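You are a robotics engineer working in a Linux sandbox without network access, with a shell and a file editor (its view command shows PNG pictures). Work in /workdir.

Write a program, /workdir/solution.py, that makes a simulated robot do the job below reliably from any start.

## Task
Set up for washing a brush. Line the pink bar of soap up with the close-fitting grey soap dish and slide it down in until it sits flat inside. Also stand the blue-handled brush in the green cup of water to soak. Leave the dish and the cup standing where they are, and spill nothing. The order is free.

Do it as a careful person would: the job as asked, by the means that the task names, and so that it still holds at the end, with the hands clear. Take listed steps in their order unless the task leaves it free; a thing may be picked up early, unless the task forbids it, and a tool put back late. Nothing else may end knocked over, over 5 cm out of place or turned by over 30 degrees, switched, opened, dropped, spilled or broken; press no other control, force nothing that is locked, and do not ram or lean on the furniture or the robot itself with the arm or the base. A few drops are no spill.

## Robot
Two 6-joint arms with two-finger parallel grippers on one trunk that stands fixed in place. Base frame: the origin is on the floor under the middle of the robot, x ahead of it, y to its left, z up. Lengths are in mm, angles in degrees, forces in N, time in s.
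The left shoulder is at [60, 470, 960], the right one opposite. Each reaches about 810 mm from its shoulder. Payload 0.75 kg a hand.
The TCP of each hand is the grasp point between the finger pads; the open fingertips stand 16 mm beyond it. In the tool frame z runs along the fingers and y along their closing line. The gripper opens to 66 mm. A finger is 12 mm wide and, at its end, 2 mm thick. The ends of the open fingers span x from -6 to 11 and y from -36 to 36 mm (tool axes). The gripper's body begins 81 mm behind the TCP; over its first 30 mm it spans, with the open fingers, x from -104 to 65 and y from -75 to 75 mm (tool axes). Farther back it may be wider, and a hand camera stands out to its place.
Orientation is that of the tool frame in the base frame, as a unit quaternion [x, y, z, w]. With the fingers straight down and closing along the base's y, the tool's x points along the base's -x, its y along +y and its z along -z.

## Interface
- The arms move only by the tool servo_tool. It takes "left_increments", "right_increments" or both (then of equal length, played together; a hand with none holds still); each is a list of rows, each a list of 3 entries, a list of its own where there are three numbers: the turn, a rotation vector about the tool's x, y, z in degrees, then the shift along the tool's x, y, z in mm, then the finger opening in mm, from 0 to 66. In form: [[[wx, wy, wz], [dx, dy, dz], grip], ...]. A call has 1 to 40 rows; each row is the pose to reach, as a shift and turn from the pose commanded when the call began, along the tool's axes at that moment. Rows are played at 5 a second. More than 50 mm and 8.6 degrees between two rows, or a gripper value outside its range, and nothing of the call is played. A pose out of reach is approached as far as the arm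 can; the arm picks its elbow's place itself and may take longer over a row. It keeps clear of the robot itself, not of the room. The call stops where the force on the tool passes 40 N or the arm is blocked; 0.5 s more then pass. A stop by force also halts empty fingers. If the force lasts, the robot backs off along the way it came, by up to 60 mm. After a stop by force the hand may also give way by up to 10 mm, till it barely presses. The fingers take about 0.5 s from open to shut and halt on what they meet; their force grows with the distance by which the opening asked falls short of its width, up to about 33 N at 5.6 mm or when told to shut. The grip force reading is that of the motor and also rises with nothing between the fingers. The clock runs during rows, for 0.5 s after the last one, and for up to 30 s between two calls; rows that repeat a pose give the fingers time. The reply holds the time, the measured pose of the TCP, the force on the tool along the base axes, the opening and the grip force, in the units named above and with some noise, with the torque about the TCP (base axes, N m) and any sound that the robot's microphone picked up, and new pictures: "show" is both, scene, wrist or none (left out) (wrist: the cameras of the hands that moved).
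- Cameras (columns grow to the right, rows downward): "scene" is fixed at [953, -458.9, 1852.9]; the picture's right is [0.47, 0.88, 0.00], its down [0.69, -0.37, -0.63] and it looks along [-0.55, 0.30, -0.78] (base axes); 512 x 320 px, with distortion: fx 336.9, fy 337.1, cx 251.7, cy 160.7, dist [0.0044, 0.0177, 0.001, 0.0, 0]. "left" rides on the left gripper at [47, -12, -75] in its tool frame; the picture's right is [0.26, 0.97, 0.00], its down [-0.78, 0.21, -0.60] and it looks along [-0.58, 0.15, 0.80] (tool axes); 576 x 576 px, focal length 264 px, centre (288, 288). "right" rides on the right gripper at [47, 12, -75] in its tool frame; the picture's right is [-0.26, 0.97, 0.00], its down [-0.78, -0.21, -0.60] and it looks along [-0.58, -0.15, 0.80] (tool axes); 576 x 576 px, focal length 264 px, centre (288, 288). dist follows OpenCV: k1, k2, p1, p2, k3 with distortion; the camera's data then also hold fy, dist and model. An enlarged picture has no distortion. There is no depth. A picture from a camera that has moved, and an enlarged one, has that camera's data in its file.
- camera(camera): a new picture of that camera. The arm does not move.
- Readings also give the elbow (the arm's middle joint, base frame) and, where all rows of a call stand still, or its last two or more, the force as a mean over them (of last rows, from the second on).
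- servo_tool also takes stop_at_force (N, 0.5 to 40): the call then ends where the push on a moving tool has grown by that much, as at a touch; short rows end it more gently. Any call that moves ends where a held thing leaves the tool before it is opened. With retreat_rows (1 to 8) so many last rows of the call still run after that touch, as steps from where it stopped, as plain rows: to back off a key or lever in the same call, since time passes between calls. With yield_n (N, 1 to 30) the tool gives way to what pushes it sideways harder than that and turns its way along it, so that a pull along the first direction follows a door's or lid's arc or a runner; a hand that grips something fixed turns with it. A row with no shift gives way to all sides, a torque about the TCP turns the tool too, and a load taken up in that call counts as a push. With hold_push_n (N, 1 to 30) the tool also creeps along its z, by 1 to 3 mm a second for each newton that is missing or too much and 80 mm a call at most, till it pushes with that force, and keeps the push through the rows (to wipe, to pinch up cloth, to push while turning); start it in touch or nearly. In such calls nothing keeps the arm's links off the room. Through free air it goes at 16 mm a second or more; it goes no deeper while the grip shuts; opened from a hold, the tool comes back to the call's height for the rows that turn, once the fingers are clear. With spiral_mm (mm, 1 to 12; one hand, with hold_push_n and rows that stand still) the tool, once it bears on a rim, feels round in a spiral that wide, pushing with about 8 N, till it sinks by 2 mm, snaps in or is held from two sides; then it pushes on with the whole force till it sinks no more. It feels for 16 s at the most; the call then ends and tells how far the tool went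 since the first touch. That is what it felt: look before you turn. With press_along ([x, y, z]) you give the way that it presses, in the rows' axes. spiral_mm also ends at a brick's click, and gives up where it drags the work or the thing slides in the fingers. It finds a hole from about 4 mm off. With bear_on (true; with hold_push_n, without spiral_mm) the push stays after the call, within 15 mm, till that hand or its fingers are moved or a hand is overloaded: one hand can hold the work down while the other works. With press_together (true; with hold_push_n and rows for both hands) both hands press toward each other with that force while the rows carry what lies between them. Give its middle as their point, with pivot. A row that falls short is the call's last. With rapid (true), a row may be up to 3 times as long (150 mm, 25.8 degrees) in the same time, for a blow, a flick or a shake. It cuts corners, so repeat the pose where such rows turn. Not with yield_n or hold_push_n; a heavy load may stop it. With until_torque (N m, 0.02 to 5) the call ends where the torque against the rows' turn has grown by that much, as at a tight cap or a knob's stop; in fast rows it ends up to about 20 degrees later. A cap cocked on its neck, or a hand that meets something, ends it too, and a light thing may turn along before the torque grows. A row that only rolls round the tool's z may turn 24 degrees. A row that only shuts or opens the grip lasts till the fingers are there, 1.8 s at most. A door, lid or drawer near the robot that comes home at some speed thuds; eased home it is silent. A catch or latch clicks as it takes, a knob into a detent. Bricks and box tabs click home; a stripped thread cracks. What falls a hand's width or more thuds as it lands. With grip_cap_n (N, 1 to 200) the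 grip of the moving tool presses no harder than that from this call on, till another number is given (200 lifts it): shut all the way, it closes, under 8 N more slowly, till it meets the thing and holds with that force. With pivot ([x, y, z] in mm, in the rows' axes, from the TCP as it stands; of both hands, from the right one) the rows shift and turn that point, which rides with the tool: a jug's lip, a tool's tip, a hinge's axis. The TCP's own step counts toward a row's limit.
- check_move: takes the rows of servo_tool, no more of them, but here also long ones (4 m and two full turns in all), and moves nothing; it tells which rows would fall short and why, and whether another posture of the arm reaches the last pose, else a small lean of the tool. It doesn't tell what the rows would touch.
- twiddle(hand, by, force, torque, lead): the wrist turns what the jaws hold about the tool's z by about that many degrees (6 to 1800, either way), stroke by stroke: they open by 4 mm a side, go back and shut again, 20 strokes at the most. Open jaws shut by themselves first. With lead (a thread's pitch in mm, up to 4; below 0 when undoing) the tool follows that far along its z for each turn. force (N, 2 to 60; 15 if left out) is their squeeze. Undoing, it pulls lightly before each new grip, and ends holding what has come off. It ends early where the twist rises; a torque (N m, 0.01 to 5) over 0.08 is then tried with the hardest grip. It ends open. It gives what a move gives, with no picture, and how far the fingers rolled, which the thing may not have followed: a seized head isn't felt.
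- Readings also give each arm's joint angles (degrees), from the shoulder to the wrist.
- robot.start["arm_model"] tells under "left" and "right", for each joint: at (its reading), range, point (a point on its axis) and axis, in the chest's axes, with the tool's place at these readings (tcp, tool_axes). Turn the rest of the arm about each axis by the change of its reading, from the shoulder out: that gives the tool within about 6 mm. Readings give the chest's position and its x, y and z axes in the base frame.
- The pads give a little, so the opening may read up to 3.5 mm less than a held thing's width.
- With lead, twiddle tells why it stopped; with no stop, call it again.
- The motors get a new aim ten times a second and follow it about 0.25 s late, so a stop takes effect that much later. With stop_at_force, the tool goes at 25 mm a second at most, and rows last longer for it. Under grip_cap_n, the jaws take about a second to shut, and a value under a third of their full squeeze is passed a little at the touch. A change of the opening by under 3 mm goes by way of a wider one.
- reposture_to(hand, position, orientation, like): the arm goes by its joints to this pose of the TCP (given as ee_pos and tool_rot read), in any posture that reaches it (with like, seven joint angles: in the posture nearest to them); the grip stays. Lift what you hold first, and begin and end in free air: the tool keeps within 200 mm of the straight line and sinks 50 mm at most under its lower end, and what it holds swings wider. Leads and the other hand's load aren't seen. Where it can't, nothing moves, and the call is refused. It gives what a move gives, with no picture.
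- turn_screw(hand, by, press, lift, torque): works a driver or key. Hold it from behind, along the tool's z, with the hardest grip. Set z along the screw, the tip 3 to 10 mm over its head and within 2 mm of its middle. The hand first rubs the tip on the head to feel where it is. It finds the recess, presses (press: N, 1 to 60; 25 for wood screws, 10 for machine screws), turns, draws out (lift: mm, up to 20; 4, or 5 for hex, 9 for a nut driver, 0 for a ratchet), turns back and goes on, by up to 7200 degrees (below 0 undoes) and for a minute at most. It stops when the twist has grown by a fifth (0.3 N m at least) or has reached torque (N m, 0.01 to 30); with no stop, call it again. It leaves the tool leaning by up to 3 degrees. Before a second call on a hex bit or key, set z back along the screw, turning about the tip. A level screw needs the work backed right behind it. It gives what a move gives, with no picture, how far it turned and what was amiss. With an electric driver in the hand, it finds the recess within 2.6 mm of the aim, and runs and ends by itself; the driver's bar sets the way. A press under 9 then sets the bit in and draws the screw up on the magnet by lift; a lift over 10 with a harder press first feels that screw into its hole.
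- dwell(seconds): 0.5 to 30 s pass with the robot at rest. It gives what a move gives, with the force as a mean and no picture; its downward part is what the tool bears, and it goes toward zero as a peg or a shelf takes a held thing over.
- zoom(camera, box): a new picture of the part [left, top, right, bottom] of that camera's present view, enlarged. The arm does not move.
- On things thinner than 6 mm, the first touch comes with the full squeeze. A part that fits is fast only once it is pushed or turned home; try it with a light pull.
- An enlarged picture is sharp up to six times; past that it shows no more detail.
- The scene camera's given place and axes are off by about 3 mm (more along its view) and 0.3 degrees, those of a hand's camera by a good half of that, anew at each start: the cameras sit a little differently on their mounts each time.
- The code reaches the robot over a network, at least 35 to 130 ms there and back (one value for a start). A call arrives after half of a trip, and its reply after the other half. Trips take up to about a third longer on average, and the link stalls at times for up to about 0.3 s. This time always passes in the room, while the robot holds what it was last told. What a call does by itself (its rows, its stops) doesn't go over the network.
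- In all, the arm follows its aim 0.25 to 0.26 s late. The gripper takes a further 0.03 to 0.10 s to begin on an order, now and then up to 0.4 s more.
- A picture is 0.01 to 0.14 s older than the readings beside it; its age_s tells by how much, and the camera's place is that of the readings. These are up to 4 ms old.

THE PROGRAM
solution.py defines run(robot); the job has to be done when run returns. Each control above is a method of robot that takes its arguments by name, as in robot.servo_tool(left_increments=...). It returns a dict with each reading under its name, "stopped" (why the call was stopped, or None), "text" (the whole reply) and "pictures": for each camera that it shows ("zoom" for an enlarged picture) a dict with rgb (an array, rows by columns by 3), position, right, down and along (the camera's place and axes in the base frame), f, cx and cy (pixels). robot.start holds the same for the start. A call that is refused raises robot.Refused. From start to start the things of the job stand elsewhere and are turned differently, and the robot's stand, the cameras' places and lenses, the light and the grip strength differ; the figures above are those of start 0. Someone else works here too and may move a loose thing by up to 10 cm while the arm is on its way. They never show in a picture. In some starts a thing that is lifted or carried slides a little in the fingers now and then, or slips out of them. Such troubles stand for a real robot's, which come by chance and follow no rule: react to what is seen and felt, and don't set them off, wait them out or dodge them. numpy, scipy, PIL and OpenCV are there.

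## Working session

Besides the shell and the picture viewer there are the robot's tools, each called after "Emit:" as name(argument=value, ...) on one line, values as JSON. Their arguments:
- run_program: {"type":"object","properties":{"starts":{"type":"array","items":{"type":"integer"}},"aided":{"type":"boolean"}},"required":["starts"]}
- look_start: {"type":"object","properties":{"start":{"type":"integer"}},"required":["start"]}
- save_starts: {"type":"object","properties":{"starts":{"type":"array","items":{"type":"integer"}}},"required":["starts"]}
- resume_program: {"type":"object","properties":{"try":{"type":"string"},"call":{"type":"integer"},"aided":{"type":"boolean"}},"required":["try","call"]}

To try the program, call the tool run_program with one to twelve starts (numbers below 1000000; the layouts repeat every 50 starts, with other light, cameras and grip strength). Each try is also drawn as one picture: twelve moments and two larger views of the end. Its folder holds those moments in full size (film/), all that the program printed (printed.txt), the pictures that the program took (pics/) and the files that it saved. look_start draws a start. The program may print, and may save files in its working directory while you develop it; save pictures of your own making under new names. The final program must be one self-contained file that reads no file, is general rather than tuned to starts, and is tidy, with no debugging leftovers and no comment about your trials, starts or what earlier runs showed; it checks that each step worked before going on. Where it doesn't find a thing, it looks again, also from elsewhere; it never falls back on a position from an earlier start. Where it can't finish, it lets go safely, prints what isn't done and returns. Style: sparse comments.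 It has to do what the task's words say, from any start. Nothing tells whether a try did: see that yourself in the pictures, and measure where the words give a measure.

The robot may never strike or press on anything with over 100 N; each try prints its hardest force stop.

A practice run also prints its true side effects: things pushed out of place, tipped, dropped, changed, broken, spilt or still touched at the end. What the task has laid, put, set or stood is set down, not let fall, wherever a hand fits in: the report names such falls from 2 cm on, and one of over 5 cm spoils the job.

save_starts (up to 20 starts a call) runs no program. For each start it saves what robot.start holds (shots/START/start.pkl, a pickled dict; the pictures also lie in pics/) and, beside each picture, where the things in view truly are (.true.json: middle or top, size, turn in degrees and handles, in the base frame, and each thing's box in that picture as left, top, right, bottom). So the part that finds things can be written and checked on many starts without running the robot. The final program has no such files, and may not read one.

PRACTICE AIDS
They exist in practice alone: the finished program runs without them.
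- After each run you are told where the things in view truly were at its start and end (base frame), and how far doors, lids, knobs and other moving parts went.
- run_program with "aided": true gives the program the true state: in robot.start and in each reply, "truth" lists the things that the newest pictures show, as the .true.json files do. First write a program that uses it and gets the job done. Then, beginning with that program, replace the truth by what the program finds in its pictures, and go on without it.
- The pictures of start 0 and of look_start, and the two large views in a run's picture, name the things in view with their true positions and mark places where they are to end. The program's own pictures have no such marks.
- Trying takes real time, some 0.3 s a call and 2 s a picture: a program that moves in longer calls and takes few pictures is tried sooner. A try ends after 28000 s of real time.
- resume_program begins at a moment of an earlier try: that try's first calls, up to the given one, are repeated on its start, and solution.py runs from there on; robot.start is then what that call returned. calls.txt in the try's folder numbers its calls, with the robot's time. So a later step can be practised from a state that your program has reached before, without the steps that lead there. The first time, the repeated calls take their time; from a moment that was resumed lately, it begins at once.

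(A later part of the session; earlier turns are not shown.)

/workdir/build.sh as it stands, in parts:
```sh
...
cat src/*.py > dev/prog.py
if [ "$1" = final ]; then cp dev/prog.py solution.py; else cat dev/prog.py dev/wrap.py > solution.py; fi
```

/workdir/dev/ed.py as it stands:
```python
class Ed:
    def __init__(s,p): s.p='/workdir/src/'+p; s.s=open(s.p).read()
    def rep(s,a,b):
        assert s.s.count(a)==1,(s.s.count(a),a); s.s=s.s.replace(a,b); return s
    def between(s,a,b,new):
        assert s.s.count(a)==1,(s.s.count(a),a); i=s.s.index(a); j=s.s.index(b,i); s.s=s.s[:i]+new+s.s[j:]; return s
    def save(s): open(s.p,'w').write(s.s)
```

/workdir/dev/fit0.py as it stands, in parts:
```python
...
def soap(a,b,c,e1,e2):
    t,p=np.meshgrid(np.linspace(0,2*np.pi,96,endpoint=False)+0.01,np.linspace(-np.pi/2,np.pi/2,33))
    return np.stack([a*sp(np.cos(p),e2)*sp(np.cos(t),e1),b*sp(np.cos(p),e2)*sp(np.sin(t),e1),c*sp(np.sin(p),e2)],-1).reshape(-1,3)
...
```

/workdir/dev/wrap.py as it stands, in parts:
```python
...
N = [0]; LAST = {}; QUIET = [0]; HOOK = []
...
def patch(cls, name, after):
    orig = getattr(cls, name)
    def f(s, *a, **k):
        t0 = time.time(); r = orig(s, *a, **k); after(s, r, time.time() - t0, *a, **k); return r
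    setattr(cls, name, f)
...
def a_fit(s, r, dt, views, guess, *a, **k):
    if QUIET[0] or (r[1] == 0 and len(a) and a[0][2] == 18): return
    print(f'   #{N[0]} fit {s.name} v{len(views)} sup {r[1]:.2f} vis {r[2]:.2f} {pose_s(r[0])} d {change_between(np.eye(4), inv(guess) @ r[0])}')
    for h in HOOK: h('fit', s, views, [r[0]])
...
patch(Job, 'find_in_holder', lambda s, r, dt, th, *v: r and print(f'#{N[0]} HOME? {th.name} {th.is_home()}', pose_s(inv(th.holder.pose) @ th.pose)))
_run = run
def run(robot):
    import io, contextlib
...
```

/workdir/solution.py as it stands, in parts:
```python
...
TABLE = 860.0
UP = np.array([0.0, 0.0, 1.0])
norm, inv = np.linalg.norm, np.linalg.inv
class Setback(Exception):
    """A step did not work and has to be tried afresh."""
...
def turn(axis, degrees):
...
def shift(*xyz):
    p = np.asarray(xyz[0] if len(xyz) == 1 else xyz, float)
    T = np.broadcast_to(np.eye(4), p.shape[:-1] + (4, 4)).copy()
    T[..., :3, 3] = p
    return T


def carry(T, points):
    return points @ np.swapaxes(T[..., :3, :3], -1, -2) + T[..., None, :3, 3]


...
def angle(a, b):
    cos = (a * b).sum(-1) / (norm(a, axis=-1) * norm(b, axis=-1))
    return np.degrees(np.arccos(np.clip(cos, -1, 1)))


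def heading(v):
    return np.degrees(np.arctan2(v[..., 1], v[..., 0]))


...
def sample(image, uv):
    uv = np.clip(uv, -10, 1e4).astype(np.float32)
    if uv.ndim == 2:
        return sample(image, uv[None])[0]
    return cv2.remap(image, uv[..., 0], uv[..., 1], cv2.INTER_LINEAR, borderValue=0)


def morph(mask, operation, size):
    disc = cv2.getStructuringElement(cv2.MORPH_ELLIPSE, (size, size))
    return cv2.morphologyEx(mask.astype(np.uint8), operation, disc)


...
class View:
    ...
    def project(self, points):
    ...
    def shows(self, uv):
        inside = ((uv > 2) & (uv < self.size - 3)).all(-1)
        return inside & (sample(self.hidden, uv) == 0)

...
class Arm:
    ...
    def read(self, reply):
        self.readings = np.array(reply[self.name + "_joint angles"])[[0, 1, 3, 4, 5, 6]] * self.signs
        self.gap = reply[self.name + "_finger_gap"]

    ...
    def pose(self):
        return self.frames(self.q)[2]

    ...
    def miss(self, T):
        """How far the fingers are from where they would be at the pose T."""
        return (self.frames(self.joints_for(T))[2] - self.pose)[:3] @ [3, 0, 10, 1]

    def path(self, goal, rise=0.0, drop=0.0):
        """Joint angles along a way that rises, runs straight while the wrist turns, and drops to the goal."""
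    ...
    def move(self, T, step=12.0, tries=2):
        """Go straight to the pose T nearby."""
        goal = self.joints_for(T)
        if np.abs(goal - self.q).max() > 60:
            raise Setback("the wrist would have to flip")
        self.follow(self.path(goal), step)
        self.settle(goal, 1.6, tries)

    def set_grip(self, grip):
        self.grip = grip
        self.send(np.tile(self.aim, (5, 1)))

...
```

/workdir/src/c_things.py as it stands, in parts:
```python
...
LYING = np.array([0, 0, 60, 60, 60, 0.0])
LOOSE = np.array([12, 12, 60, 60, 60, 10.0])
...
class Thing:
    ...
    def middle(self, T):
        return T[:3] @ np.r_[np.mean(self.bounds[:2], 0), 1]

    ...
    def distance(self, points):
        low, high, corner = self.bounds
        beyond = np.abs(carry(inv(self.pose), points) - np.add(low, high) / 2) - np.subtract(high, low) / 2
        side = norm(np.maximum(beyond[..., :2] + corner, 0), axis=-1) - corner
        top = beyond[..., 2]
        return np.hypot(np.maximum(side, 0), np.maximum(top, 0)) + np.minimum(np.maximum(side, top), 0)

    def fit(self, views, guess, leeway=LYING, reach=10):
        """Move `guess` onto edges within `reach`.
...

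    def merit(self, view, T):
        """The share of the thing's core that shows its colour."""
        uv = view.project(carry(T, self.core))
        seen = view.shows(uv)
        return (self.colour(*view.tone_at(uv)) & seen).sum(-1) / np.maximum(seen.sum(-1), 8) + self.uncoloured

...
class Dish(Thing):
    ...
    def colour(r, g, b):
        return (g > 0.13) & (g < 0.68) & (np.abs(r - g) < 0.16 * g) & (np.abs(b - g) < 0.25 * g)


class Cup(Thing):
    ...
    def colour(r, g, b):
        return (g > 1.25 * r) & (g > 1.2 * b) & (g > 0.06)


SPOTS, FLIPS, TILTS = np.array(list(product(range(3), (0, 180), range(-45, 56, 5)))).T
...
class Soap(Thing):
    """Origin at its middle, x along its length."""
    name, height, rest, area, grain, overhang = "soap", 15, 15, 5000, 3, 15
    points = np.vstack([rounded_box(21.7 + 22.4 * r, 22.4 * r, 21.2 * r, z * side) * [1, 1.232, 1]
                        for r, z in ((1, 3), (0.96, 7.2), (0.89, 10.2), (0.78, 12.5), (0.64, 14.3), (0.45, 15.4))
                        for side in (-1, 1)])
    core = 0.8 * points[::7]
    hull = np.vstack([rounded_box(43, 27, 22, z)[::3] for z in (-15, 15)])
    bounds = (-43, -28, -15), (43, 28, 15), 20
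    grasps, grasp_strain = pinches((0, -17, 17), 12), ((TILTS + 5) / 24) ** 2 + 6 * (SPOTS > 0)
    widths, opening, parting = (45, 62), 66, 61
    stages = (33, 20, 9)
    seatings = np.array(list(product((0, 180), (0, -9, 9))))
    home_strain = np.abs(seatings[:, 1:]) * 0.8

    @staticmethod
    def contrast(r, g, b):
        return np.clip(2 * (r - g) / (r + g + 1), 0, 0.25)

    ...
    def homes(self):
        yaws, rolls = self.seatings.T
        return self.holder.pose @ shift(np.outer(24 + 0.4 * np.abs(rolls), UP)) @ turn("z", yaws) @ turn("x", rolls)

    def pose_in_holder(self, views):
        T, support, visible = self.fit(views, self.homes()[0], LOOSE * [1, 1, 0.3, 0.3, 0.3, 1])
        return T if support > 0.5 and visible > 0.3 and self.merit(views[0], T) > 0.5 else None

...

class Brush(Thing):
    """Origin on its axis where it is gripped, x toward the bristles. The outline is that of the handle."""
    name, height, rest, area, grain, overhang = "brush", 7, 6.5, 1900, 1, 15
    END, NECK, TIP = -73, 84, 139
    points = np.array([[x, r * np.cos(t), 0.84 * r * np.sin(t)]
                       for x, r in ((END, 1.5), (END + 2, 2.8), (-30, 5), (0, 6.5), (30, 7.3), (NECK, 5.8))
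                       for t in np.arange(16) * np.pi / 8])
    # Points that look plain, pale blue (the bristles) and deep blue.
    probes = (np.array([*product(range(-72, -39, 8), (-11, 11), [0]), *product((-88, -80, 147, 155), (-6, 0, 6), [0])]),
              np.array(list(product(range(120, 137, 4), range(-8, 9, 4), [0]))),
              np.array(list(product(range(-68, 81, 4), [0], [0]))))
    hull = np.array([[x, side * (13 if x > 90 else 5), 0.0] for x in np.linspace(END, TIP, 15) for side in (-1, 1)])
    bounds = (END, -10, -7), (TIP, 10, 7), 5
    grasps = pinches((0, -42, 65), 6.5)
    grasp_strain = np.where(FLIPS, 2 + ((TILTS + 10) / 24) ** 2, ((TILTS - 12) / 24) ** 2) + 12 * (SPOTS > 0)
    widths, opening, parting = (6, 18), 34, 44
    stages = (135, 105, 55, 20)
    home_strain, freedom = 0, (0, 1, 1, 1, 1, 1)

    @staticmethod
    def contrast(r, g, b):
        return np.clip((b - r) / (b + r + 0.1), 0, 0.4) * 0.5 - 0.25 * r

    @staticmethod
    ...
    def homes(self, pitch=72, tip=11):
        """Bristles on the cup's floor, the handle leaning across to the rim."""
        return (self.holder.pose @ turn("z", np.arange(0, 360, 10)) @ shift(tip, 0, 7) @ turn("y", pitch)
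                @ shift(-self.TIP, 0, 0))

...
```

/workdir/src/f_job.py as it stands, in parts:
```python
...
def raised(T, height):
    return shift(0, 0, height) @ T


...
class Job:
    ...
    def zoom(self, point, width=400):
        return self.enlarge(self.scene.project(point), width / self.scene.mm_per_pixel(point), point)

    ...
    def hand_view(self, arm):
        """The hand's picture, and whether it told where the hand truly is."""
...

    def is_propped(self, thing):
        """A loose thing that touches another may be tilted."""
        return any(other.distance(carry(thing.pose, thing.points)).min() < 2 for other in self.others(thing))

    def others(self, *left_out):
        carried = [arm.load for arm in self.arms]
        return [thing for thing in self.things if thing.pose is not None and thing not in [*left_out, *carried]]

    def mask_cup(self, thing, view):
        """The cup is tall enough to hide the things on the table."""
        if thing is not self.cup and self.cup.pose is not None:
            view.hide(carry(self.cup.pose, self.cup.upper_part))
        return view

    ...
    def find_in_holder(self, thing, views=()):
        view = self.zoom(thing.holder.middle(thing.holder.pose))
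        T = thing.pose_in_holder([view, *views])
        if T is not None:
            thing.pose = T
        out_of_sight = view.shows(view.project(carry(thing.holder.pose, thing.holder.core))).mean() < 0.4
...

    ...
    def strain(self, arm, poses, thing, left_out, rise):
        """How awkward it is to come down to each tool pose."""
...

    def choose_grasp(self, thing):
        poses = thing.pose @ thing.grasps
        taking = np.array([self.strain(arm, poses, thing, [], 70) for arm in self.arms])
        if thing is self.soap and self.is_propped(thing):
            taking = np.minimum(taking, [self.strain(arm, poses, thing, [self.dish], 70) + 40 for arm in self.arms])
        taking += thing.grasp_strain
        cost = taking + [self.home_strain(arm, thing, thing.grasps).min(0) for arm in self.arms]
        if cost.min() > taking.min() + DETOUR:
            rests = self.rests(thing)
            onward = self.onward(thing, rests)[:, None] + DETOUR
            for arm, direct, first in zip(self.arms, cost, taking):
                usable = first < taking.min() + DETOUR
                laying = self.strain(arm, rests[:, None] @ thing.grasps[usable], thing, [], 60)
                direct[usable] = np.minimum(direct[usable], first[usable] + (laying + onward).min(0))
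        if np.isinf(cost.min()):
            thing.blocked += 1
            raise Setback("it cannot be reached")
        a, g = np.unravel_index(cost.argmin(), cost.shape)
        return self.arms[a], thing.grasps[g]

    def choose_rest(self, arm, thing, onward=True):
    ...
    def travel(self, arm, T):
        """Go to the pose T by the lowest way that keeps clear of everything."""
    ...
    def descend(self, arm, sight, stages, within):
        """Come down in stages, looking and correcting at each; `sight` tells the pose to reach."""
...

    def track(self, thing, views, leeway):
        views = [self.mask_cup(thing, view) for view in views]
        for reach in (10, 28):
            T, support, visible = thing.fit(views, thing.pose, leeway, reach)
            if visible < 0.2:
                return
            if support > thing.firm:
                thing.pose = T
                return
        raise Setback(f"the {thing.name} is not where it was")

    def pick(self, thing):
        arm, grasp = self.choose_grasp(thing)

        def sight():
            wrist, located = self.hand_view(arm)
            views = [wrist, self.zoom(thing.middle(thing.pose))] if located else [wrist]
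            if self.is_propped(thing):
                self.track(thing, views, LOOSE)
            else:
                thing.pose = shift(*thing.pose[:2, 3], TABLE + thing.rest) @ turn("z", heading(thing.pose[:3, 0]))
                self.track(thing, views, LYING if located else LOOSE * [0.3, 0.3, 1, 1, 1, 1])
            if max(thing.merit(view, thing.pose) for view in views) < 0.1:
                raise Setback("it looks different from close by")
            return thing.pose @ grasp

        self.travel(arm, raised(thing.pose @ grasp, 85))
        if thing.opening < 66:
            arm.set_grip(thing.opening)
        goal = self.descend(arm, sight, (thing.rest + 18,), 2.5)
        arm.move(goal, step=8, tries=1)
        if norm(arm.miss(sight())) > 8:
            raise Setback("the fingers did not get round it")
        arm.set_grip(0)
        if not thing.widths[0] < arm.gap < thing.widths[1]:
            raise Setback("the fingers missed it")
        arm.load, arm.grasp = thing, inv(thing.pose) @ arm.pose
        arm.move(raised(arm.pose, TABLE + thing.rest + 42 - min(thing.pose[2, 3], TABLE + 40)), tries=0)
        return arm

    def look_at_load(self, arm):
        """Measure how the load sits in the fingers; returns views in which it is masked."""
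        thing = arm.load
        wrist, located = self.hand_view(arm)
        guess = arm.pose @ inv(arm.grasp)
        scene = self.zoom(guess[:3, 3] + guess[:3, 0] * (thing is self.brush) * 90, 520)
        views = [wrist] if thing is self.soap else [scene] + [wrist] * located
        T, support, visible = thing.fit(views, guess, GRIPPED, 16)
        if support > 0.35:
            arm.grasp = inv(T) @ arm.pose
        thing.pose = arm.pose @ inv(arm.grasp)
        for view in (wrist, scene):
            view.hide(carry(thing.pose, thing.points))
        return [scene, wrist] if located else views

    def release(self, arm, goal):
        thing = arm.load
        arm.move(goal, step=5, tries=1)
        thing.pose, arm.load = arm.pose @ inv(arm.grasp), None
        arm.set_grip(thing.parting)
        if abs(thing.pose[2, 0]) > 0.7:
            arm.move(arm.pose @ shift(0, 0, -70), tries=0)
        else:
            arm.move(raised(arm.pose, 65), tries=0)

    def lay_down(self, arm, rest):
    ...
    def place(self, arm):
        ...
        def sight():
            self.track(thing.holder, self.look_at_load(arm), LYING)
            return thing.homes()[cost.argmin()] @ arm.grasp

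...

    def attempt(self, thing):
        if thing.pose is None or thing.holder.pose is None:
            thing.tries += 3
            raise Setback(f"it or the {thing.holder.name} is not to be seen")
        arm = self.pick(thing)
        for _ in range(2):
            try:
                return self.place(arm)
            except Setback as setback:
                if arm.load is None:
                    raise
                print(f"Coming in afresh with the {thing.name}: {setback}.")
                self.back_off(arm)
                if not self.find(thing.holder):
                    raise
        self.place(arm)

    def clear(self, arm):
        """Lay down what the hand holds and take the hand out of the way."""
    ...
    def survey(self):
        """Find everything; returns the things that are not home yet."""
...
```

```bash
cd /workdir && python - <<'E'
import sys
sys.path.insert(0,'dev')
from ed import Ed
e=Ed('c_things.py')
e.rep('''    def merit(self, view, T):
        """The share of the thing's core that shows its colour."""
''','''    def with_roll(self, view, T):
        return T

    def merit(self, view, T):
        """The share of the thing's core that shows its colour."""
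''')
e.between("    def pose_in_holder(self, views):\n        T, support","class Brush",'''    def with_roll(self, view, T):
        """The outline hardly tells how the bar is rolled, but the place of the lettering on its top does."""
        seen = self.fit([view], T, LYING, 3)[0]
        x, y = np.meshgrid(np.arange(-22, 22.1, 0.25), np.arange(-13, 13.1, 0.25))
        uv = view.project(carry(seen, np.dstack([x, y, 14.2 - y * y / 90])))
        top = np.log(sample(view.rgb.sum(2), uv) + 20)
        strokes = np.abs(np.subtract(*(cv2.GaussianBlur(top, (0, 0), sigma, sigmaY=1.5) for sigma in (1.2, 4))))
        valid = morph(view.shows(uv), cv2.MORPH_ERODE, 17)
        rows = np.log((strokes * valid).sum(1) / (valid.sum(1) + 1e-6) + 1e-3)
        clarity = np.convolve(rows, np.repeat([-1 / 20, 0, 1 / 17, 0, -1 / 20], [10, 2, 17, 2, 10]), "valid")
        offset = y[20 + clarity.argmax(), 0]
        if clarity.max() < 0.8 or valid[clarity.argmax():][:41].mean() < 0.6:
            return T
        return T @ turn("x", -np.degrees(offset / 15))

    def pose_in_holder(self, views):
        T, support, visible = self.fit(views, self.homes()[0], LOOSE * [0, 1, 0.3, 0.3, 0.3, 1])
        if support > 0.5 and visible > 0.3 and self.merit(views[0], T) > 0.5:
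            return self.with_roll(views[-1], T)
        return None

    def is_inside(self):
        T = inv(self.holder.pose) @ self.pose
        return norm(T[:2, 3]) < 13 and T[2, 3] < 29 and np.abs(T[1:3, 0]).max() < 0.17

    def is_home(self):
        return self.is_inside() and angle(self.pose[:3, 2], UP) < 7

    def touches(self):
        """Tool poses at which shut fingertips bear on the bar's higher side once it lies flat."""
        flat = shift(*self.pose[:2, 3], TABLE + 24) @ turn("z", heading(self.pose[:3, 0]))
        return flat @ shift(0, 19 * np.sign(self.pose[2, 1]), 22) @ self.grasps[SPOTS == 0]


''')
e.save()
e=Ed('f_job.py')
e.between("    def is_propped","    def others",'''    def may_lean(self, thing):
        return any(other.distance(carry(thing.pose, thing.points)).min() < 20 for other in self.others(thing))

''')
e.rep("if thing is self.soap and self.is_propped(thing):","if thing is self.soap:")
e.between("    def track(self","        self.travel(arm, raised(thing.pose @ grasp, 85))",'''    def track(self, thing, views, leeway, firm):
        views = [self.mask_cup(thing, view) for view in views]
        for reach in (10, 28):
            T, support, visible = thing.fit(views, thing.pose, leeway, reach)
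            if visible < 0.2:
                return
            if support > firm:
                thing.pose = T
                return
        raise Setback(f"the {thing.name} is not where it was")

    def look_at(self, arm, thing):
        wrist, located = self.hand_view(arm)
        views = [wrist, self.zoom(thing.middle(thing.pose))] if located else [wrist]
        if self.may_lean(thing):
            self.track(thing, views, LOOSE, 0.5)
            thing.pose = thing.with_roll(wrist, thing.pose)
        else:
            thing.pose = shift(*thing.pose[:2, 3], TABLE + thing.rest) @ turn("z", heading(thing.pose[:3, 0]))
            self.track(thing, views, LYING if located else LOOSE * [0.3, 0.3, 1, 1, 1, 1], thing.firm)
        if max(thing.merit(view, thing.pose) for view in views) < 0.1:
            raise Setback("it looks different from close by")

    def pick(self, thing):
        arm, grasp = self.choose_grasp(thing)

        def sight():
            self.look_at(arm, thing)
            return thing.pose @ grasp

''')
e.rep("        if norm(arm.miss(sight())) > 8:\n","        if norm(arm.miss(sight())) > thing.play:\n")
e.rep("            arm.grasp = inv(T) @ arm.pose\n","            arm.grasp = inv(thing.with_roll(wrist, T)) @ arm.pose\n")
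e.rep("self.track(thing.holder, self.look_at_load(arm), LYING)","self.track(thing.holder, self.look_at_load(arm), LYING, thing.holder.firm)")
e.rep('''            arm.move(raised(arm.pose, 65), tries=0)
''','''            closing = arm.pose[:3, 1]
            arm.move(shift(65 * (UP - closing * closing[2])) @ arm.pose, tries=0)
''')
e.rep('''    def attempt(self, thing):
''','''    def tip_flat(self, soap):
        """The bar can come to rest on its rounded edge; a touch on its higher side tips it flat."""
        cost = np.array([self.strain(arm, soap.touches(), soap, [self.dish], 60) for arm in self.arms])
        arm, g = self.easiest(soap, cost + soap.grasp_strain[SPOTS == 0])

        def sight():
            self.look_at(arm, soap)
            return soap.touches()[g]

        self.travel(arm, raised(soap.touches()[g], 60))
        goal = self.descend(arm, sight, (15,), 2)
        if not soap.is_home():
            arm.set_grip(0)
            arm.move(goal, step=3, tries=1)
            arm.move(raised(arm.pose, 30), step=4, tries=0)

    def attempt(self, thing):
''')
e.rep('''        arm = self.pick(thing)
        for _ in range(2):
''','''        if thing is self.soap and thing.is_inside() and thing.tries % 4:
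            return self.tip_flat(thing)
        arm = self.pick(thing)
        for _ in range(2):
''')
e.rep('''        if np.isinf(cost.min()):
            thing.blocked += 1
            raise Setback("it cannot be reached")
        a, g = np.unravel_index(cost.argmin(), cost.shape)
        return self.arms[a], thing.grasps[g]
''','''        arm, g = self.easiest(thing, cost)
        return arm, thing.grasps[g]
''')
e.rep('''    def choose_grasp(self, thing):
''','''    def easiest(self, thing, cost):
        """The arm and the number of the pose with the least cost."""
        if np.isinf(cost.min()):
            thing.blocked += 1
            raise Setback("it cannot be reached")
        a, g = np.unravel_index(cost.argmin(), cost.shape)
        return self.arms[a], g

    def choose_grasp(self, thing):
''')
e.save()
e=Ed('c_things.py')
e.rep("widths, opening, parting = (45, 62), 66, 61","widths, opening, parting, play = (45, 62), 66, 61, 14")
e.rep("widths, opening, parting = (6, 18), 34, 44","widths, opening, parting, play = (6, 18), 34, 44, 8")
e.save()
s=open('dev/wrap.py').read()
s=s.replace("if QUIET[0] or (r[1] == 0","if QUIET[0] or (len(a) > 1 and a[1] == 3) or (r[1] == 0")
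s=s.replace("_run = run\n","patch(Soap, 'with_roll', lambda s, r, dt, v, T: print(f'   #{N[0]} stamp', 'none' if r is T else f'{np.degrees(np.arcsin(r[2,1])):.1f}', truth_s()))\ndef truth_s():\n    t = [x for x in LAST.get('truth', []) if x['name'] == 'brush soap']\n    return f\"(true tilt {t[0]['tilt']} {t[0]['centre']})\" if t else ''\npatch(Job, 'tip_flat', lambda s, r, dt, *a: print(f'#{N[0]} TIPPED', truth_s()))\n_run = run\n")
open('dev/wrap.py','w').write(s)
E
cat > dev/rollh.py <<'E'

# ================= DEV ONLY: sets the soap down rolled, to practise tipping it flat
def work(s):
    for arm in s.arms: s.clear(arm)
    s.survey(); soap = s.soap; out = []
    def state():
        for arm in s.arms: s.clear(arm)
        s.find_in_holder(soap)
        t = [x for x in LAST['truth'] if x['name'] == 'brush soap'][0]
        return f"{t['tilt']}/{np.degrees(np.arcsin(soap.pose[2,1])):.0f}"
    for roll in ROLLS:
        for k in range(4):
            try:
                Soap.seatings = np.array([[0, 0], [180, 0]]); Soap.home_strain = 0
                arm = s.pick(soap)
                Soap.seatings = np.array([[0, roll], [180, -roll]])
                s.place(arm); break
            except Setback as e:
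                print('   setback', e)
                for arm in s.arms: s.clear(arm)
                s.survey()
        Soap.seatings = np.array([[0, 0], [180, 0]])
        line = f'R{roll}:' + state()
        for k in range(3):
            if soap.is_home(): break
            try: s.tip_flat(soap)
            except Setback as e: line += f' ({e})'
            line += ' > ' + state()
        print(line)
    return []
Job.work = work
E
./build.sh; sed "s/ROLLS/(13,-13,12,-12)/" dev/rollh.py >> solution.py; python -c "import ast;ast.parse(open('solution.py').read())"
```

```text
(no output)
```

Emit:
run_program(starts=[10,28,31,9], aided=true)

```text
start 10: the program ran to its end; ended at 207 s after 165 calls; force stops 0; side effects: none; picture: runs/021_start10/film.png
truly, at the start (base frame, mm): brush soap middle [394.0, -358.0, 875.0], turned 84.0 degrees; soap dish top [437.0, -177.0, 870.0], turned 137.0 degrees; blue flat brush middle [364.0, 51.0, 866.0], turned -71.0 degrees; mixing cup middle [522.0, 223.0, 910.0], turned -81.0 degrees; blue flat brush bristles middle [398.0, -49.0, 864.0], turned to 0.4 degrees (shut 0.0, open 55.0); soap dish middle [437.0, -177.0, 872.0], turned 137.0 degrees
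truly, at the end (base frame, mm): brush soap middle [439.0, -178.0, 884.0], turned 137.0 degrees; soap dish top [437.0, -177.0, 870.0], turned 137.0 degrees; blue flat brush middle [364.0, 51.0, 866.0], turned -71.0 degrees; mixing cup middle [522.0, 223.0, 910.0], turned -81.0 degrees; soap dish middle [437.0, -177.0, 872.0], turned 137.0 degrees; wide flat brush middle [620.0, -548.0, 866.0], turned 83.0 degrees; wide flat brush bristles middle [633.0, -434.0, 866.0], turned to 0.6 degrees (shut 0.0, open 55.0)
truly, parts that move: blue flat brush bristles turns from 0 (shut) to 55 (open) degrees: 0.4 at the start, 0.4 to 0.4 on the way, 0.4 at the end; wide flat brush bristles turns from 0 (shut) to 55 (open) degrees: 0.6 at the start, 0.6 to 0.6 on the way, 0.6 at the end
R13:0/0
R-13:0/-1
R12:11/12 > 0/0
R-12:0/-1
Done: the soap lies in the dish and the brush stands in the cup.
cpu 32 calls 165

start 28: the program ran to its end; ended at 211 s after 169 calls; force stops 0; side effects: none; picture: runs/021_start28/film.png
truly, at the start (base frame, mm): brush soap middle [416.0, -265.0, 875.0], turned 120.0 degrees; soap dish top [529.0, -205.0, 870.0], turned -93.0 degrees; blue flat brush middle [436.0, -6.0, 866.0], turned 85.0 degrees; mixing cup middle [508.0, 190.0, 910.0], turned 65.0 degrees; soap dish middle [529.0, -205.0, 872.0], turned -93.0 degrees; blue flat brush bristles middle [445.0, 99.0, 864.0], turned to 0.4 degrees (shut 0.0, open 55.0)
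truly, at the end (base frame, mm): brush soap middle [532.0, -205.0, 884.0], turned -92.0 degrees; soap dish top [529.0, -205.0, 870.0], turned -92.0 degrees; blue flat brush middle [436.0, -6.0, 866.0], turned 85.0 degrees; mixing cup middle [508.0, 190.0, 910.0], turned 65.0 degrees
truly, parts that move: blue flat brush bristles turns from 0 (shut) to 55 (open) degrees: 0.4 at the start, 0.4 to 0.4 on the way, 0.4 at the end; wide flat brush bristles turns from 0 (shut) to 55 (open) degrees: 0.6 at the start, 0.6 to 0.6 on the way, 0.6 at the end
R13:0/2
R-13:0/1
R12:0/2
R-12:0/1
Done: the soap lies in the dish and the brush stands in the cup.
cpu 29 calls 169

start 31: the program ran to its end; ended at 208 s after 171 calls; force stops 0; side effects: none; picture: runs/021_start31/film.png
truly, at the start (base frame, mm): brush soap middle [525.0, -219.0, 875.0], turned -69.0 degrees; soap dish top [400.0, -69.0, 870.0], turned -44.0 degrees; blue flat brush middle [439.0, 68.0, 866.0], turned 158.0 degrees; mixing cup middle [489.0, 201.0, 910.0], turned 69.0 degrees; blue flat brush bristles middle [341.0, 107.0, 864.0], turned to 0.4 degrees (shut 0.0, open 55.0); soap dish middle [400.0, -69.0, 872.0], turned -44.0 degrees
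truly, at the end (base frame, mm): brush soap middle [404.0, -68.0, 884.0], turned 136.0 degrees; soap dish top [402.0, -68.0, 870.0], turned -43.0 degrees; blue flat brush middle [439.0, 68.0, 866.0], turned 158.0 degrees; mixing cup middle [489.0, 201.0, 910.0], turned 69.0 degrees; wide flat brush middle [620.0, -498.0, 866.0], turned 83.0 degrees
truly, parts that move: blue flat brush bristles turns from 0 (shut) to 55 (open) degrees: 0.4 at the start, 0.4 to 0.4 on the way, 0.4 at the end; wide flat brush bristles turns from 0 (shut) to 55 (open) degrees: 0.6 at the start, 0.6 to 0.6 on the way, 0.6 at the end; mist bottle button slides from 0 (shut) to 6 (open) mm: -0 at the start, -0 to -0 on the way, -0 at the end
R13:0/3
R-13:0/2
R12:0/0
R-12:0/0
Done: the soap lies in the dish and the brush stands in the cup.
cpu 29 calls 171

start 9: the program ran to its end; ended at 274 s after 196 calls; force stops 0; side effects: none; picture: runs/021_start9/film.png
truly, at the start (base frame, mm): brush soap middle [457.0, -349.0, 875.0], turned 163.0 degrees; soap dish top [428.0, -146.0, 870.0], turned -169.0 degrees; blue flat brush middle [468.0, -13.0, 866.0], turned 163.0 degrees; mixing cup middle [507.0, 128.0, 910.0], turned -130.0 degrees; soap dish middle [428.0, -146.0, 872.0], turned -169.0 degrees; blue flat brush bristles middle [368.0, 18.0, 864.0], turned to 0.4 degrees (shut 0.0, open 55.0)
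truly, at the end (base frame, mm): brush soap middle [428.0, -149.0, 884.0], turned -168.0 degrees; soap dish top [428.0, -145.0, 870.0], turned -169.0 degrees; blue flat brush middle [468.0, -13.0, 866.0], turned 163.0 degrees; mixing cup middle [507.0, 128.0, 910.0], turned -130.0 degrees
truly, parts that move: blue flat brush bristles turns from 0 (shut) to 55 (open) degrees: 0.4 at the start, 0.4 to 0.4 on the way, 0.4 at the end; wide flat brush bristles turns from 0 (shut) to 55 (open) degrees: 0.6 at the start, 0.6 to 0.6 on the way, 0.6 at the end
R13:0/-1
R-13:0/-1
R12:11/-12 > 0/1
R-12:0/1
Done: the soap lies in the dish and the brush stands in the cup.
cpu 28 calls 196
```

```bash
cd /workdir && ls && ls src dev runs | head -150 && wc -l src/*
```

```text
build.sh
dev
lay.py
m0.png
m1.png
m2.png
m3.png
o.txt
o2.txt
pics
reach.py
replay.txt
runs
shots
solution.py
src
start0
tab.py
v.png
w.png
w0.png
w1.png
dev:
base0.py
coll_start1.pkl
coll_start6.pkl
collect.py
collect2.py
data.py
drop.py
e1.py
e2.py
e3.py
ed.py
errs.pkl
fin.py
fit0.py
kin.py
mkdrop.sh
one.py
perc.py
prog.py
r1.py
r2.py
r3.py
r4.py
r5.py
reg.py
replay.py
rl.py
rollh.py
s_b.py
s_c.py
s_d.py
s_dish.py
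s_e.py
s_m.py
s_soap.py
s_soap2.py
shape.py
shape2.py
show.sh
src_v1
src_v2
src_v3
t1.py
t2.py
t3.py
t4.py
t4_after.txt
t4_before.txt
t5.py
tilt.py
tips.py
u1.py
u2.py
u3.py
u4.py
u5.py
u6.py
u7.py
u8.py
views10.pkl
wrap.py

runs:
004_start10
005_start10
005_start63
006_start10
006_start63
007_start10
008_start10
009_start1
009_start12
009_start2
009_start3
009_start5
009_start6
009_start7
009_start9
010_start1
010_start12
010_start2
010_start3
010_start5
010_start6
010_start7
010_start9
011_start0
011_start1
012_start11
012_start13
012_start14
012_start15
012_start16
012_start17
012_start18
012_start19
012_start20
012_start21
012_start4
012_start8
013_start22
013_start23
013_start24
013_start25
013_start26
013_start27
013_start28
013_start29
013_start30
013_start31
013_start32
013_start33
014_start34
014_start35
014_start36
014_start37
014_start38
014_start39
014_start40
014_start41
014_start42
014_start43
014_start44
014_start45
015_start3
015_start46
015_start47
015_start48
015_start49
015_start6
016_start0
016_start21
016_start23
016_start25
016_start29
016_start35
016_start4
016_start42
016_start46
016_start48
016_start6
016_start8
017_start11
017_start13
017_start14
017_start15
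017_start16
017_start17
017_start21
   87 src/a_geom.py
   93 src/b_view.py
  325 src/c_things.py
  101 src/d_map.py
  244 src/e_arm.py
  445 src/f_job.py
 1295 total
```

```bash
cd /workdir && cat src/a_geom.py src/b_view.py
```

```text
"""Lay the bar of soap in its dish and stand the blue brush in the cup of water.

Enlarged scene pictures give a map of the paint marks on the table. Matching a hand's
picture to that map tells where the hand truly is; fitting outlines tells where the things are.
Lengths are in mm, angles in degrees, poses are 4 x 4 matrices in the base frame.
"""
from functools import cached_property
from itertools import product

import cv2
import numpy as np
from scipy.spatial.transform import Rotation

TABLE = 860.0
UP = np.array([0.0, 0.0, 1.0])
norm, inv = np.linalg.norm, np.linalg.inv


class Setback(Exception):
    """A step did not work and has to be tried afresh."""


# ---------------------------------------------------------------- geometry

def turn(axis, degrees):
    a = np.radians(degrees)
    i, j = {"x": (1, 2), "y": (2, 0), "z": (0, 1)}[axis]
    T = np.broadcast_to(np.eye(4), np.shape(a) + (4, 4)).copy()
    T[..., i, i] = T[..., j, j] = np.cos(a)
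    T[..., j, i], T[..., i, j] = np.sin(a), -np.sin(a)
    return T


def shift(*xyz):
    p = np.asarray(xyz[0] if len(xyz) == 1 else xyz, float)
    T = np.broadcast_to(np.eye(4), p.shape[:-1] + (4, 4)).copy()
    T[..., :3, 3] = p
    return T


def carry(T, points):
    return points @ np.swapaxes(T[..., :3, :3], -1, -2) + T[..., None, :3, 3]


def nudge(T, change):
    """Turn T about its own origin by change[:3] and shift it by change[3:], in base axes."""
    change = np.asarray(change, float)
    turned = Rotation.from_rotvec(change[..., :3].reshape(-1, 3), degrees=True).as_matrix()
    out = shift(T[..., :3, 3] + change[..., 3:])
    out[..., :3, :3] = turned.reshape(change.shape[:-1] + (3, 3)) @ T[..., :3, :3]
    return out


def change_between(A, B):
    turned = Rotation.from_matrix(B[:3, :3] @ A[:3, :3].T).as_rotvec(degrees=True)
    return np.r_[turned, B[:3, 3] - A[:3, 3]]


def angle(a, b):
    cos = (a * b).sum(-1) / (norm(a, axis=-1) * norm(b, axis=-1))
    return np.degrees(np.arccos(np.clip(cos, -1, 1)))


def heading(v):
    return np.degrees(np.arctan2(v[..., 1], v[..., 0]))


def rounded_box(a, b, radius, z):
    t = (np.arange(48) + 0.5) * np.pi / 24
    return np.column_stack([(a - radius) * np.sign(np.cos(t)) + radius * np.cos(t),
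                            (b - radius) * np.sign(np.sin(t)) + radius * np.sin(t), 0 * t + z])


def robust_fit(misses, leeway, start=None, scale=1.5):
    """Parameters, zero give or take `leeway`, that make the misses small, and how sure they are."""
    y = np.zeros(len(leeway)) if start is None else start / np.maximum(leeway, 1e-9)
    for _ in range(5):
        x = y * leeway
        r = misses(x)
        J = np.column_stack([(misses(x + step) - r) * 100 * give if give else 0 * r
                             for step, give in zip(np.eye(len(x)) / 100, leeway)])
        weighted = J.T / (1 + (r / scale) ** 2)
        spread = inv(weighted @ J + np.eye(len(x)))
        y = spread @ weighted @ (J @ y - r)
    return y * leeway, np.sqrt(np.diag(spread)) * leeway


# ---------------------------------------------------------------- pictures

def blur(image, sigma):
    return cv2.GaussianBlur(image, (0, 0), sigma)


def sample(image, uv):
    uv = np.clip(uv, -10, 1e4).astype(np.float32)
    if uv.ndim == 2:
        return sample(image, uv[None])[0]
    return cv2.remap(image, uv[..., 0], uv[..., 1], cv2.INTER_LINEAR, borderValue=0)


def morph(mask, operation, size):
    disc = cv2.getStructuringElement(cv2.MORPH_ELLIPSE, (size, size))
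    return cv2.morphologyEx(mask.astype(np.uint8), operation, disc)


def peak_offset(before, at, after):
    return np.clip(0.5 * (before - after) / np.minimum(before - 2 * at + after, -1e-9), -1, 1)


class View:
    """A picture with its camera's pose; `hidden` marks the pixels that the hand covers."""

    def __init__(self, picture):
        self.rgb = picture["rgb"].astype(np.float32)
        self.pose = shift(picture["position"])
        axes = np.column_stack([picture["right"], picture["down"], picture["along"]])
        self.pose[:3, :3] = Rotation.from_matrix(axes).as_matrix()
        self.focal = np.array([picture["f"], picture.get("fy", picture["f"])])
        self.centre = np.array([picture["cx"], picture["cy"]]) - 0.5
        self.dist = picture.get("dist")
        self.size = np.array(self.rgb.shape[1::-1])
        self.hidden = np.zeros(self.rgb.shape[:2], np.uint8)

    def project(self, points):
        d = (points - self.pose[:3, 3]) @ self.pose[:3, :3]
        x, y = np.moveaxis(d[..., :2] / np.maximum(d[..., 2:], 1.0), -1, 0)
        if self.dist is not None:
            k1, k2, p1, p2, k3 = self.dist
            r = np.minimum(x * x + y * y, 2)
            gain = 1 + r * (k1 + r * (k2 + r * k3))
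            x, y = (x * gain + 2 * p1 * x * y + p2 * (r + 2 * x * x),
                    y * gain + 2 * p2 * x * y + p1 * (r + 2 * y * y))
        return np.stack([x, y], -1) * self.focal + self.centre

    def on_plane(self, uv, z):
        n = (np.asarray(uv, float) - self.centre) / self.focal
        if self.dist is not None:
            n = cv2.undistortPoints(n.reshape(-1, 1, 2), np.eye(3), np.array(self.dist, float)).reshape(n.shape)
        d = np.concatenate([n, np.ones_like(n[..., :1])], -1) @ self.pose[:3, :3].T
        return self.pose[:3, 3] + d * (z - self.pose[2, 3]) / np.minimum(d[..., 2:], -1e-3)

    def mm_per_pixel(self, points):
        return np.maximum((points - self.pose[:3, 3]) @ self.pose[:3, 2], 1.0) / self.focal[0]

    def shows(self, uv):
        inside = ((uv > 2) & (uv < self.size - 3)).all(-1)
        return inside & (sample(self.hidden, uv) == 0)

    def fill(self, points):
        mask = np.zeros_like(self.hidden)
        hull = cv2.convexHull(np.clip(self.project(points), -3000, 3000).round().astype(np.int32))
        return cv2.fillConvexPoly(mask, hull, 1)

    def hide(self, points):
        self.hidden |= morph(self.fill(points), cv2.MORPH_DILATE, 7)

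    @cached_property
    def tone(self):
        """Red, green and blue as shares of the white table's."""
        pixels = self.rgb.reshape(-1, 3)[::7]
        level = pixels.min(1)
        white = np.median(pixels[level >= 0.8 * np.percentile(level, 97)], 0)
        return cv2.split((blur(self.rgb, 0.8) + 2) / (white + 2))

    def tone_at(self, uv):
        return [sample(channel, uv) for channel in self.tone]

    @cached_property
    def table(self):
        """The pixels within the table's outline."""
        bright = morph(np.minimum.reduce(self.tone) > 0.7, cv2.MORPH_OPEN, 5)
        count, labels, stats, _ = cv2.connectedComponentsWithStats(bright)
        mask = np.zeros_like(bright)
        if count > 1:
            areas = np.r_[0, stats[1:, cv2.CC_STAT_AREA]]
            points = cv2.findNonZero((areas > 0.1 * areas.max())[labels].astype(np.uint8))
            cv2.fillConvexPoly(mask, cv2.convexHull(points), 1)
        return mask
```

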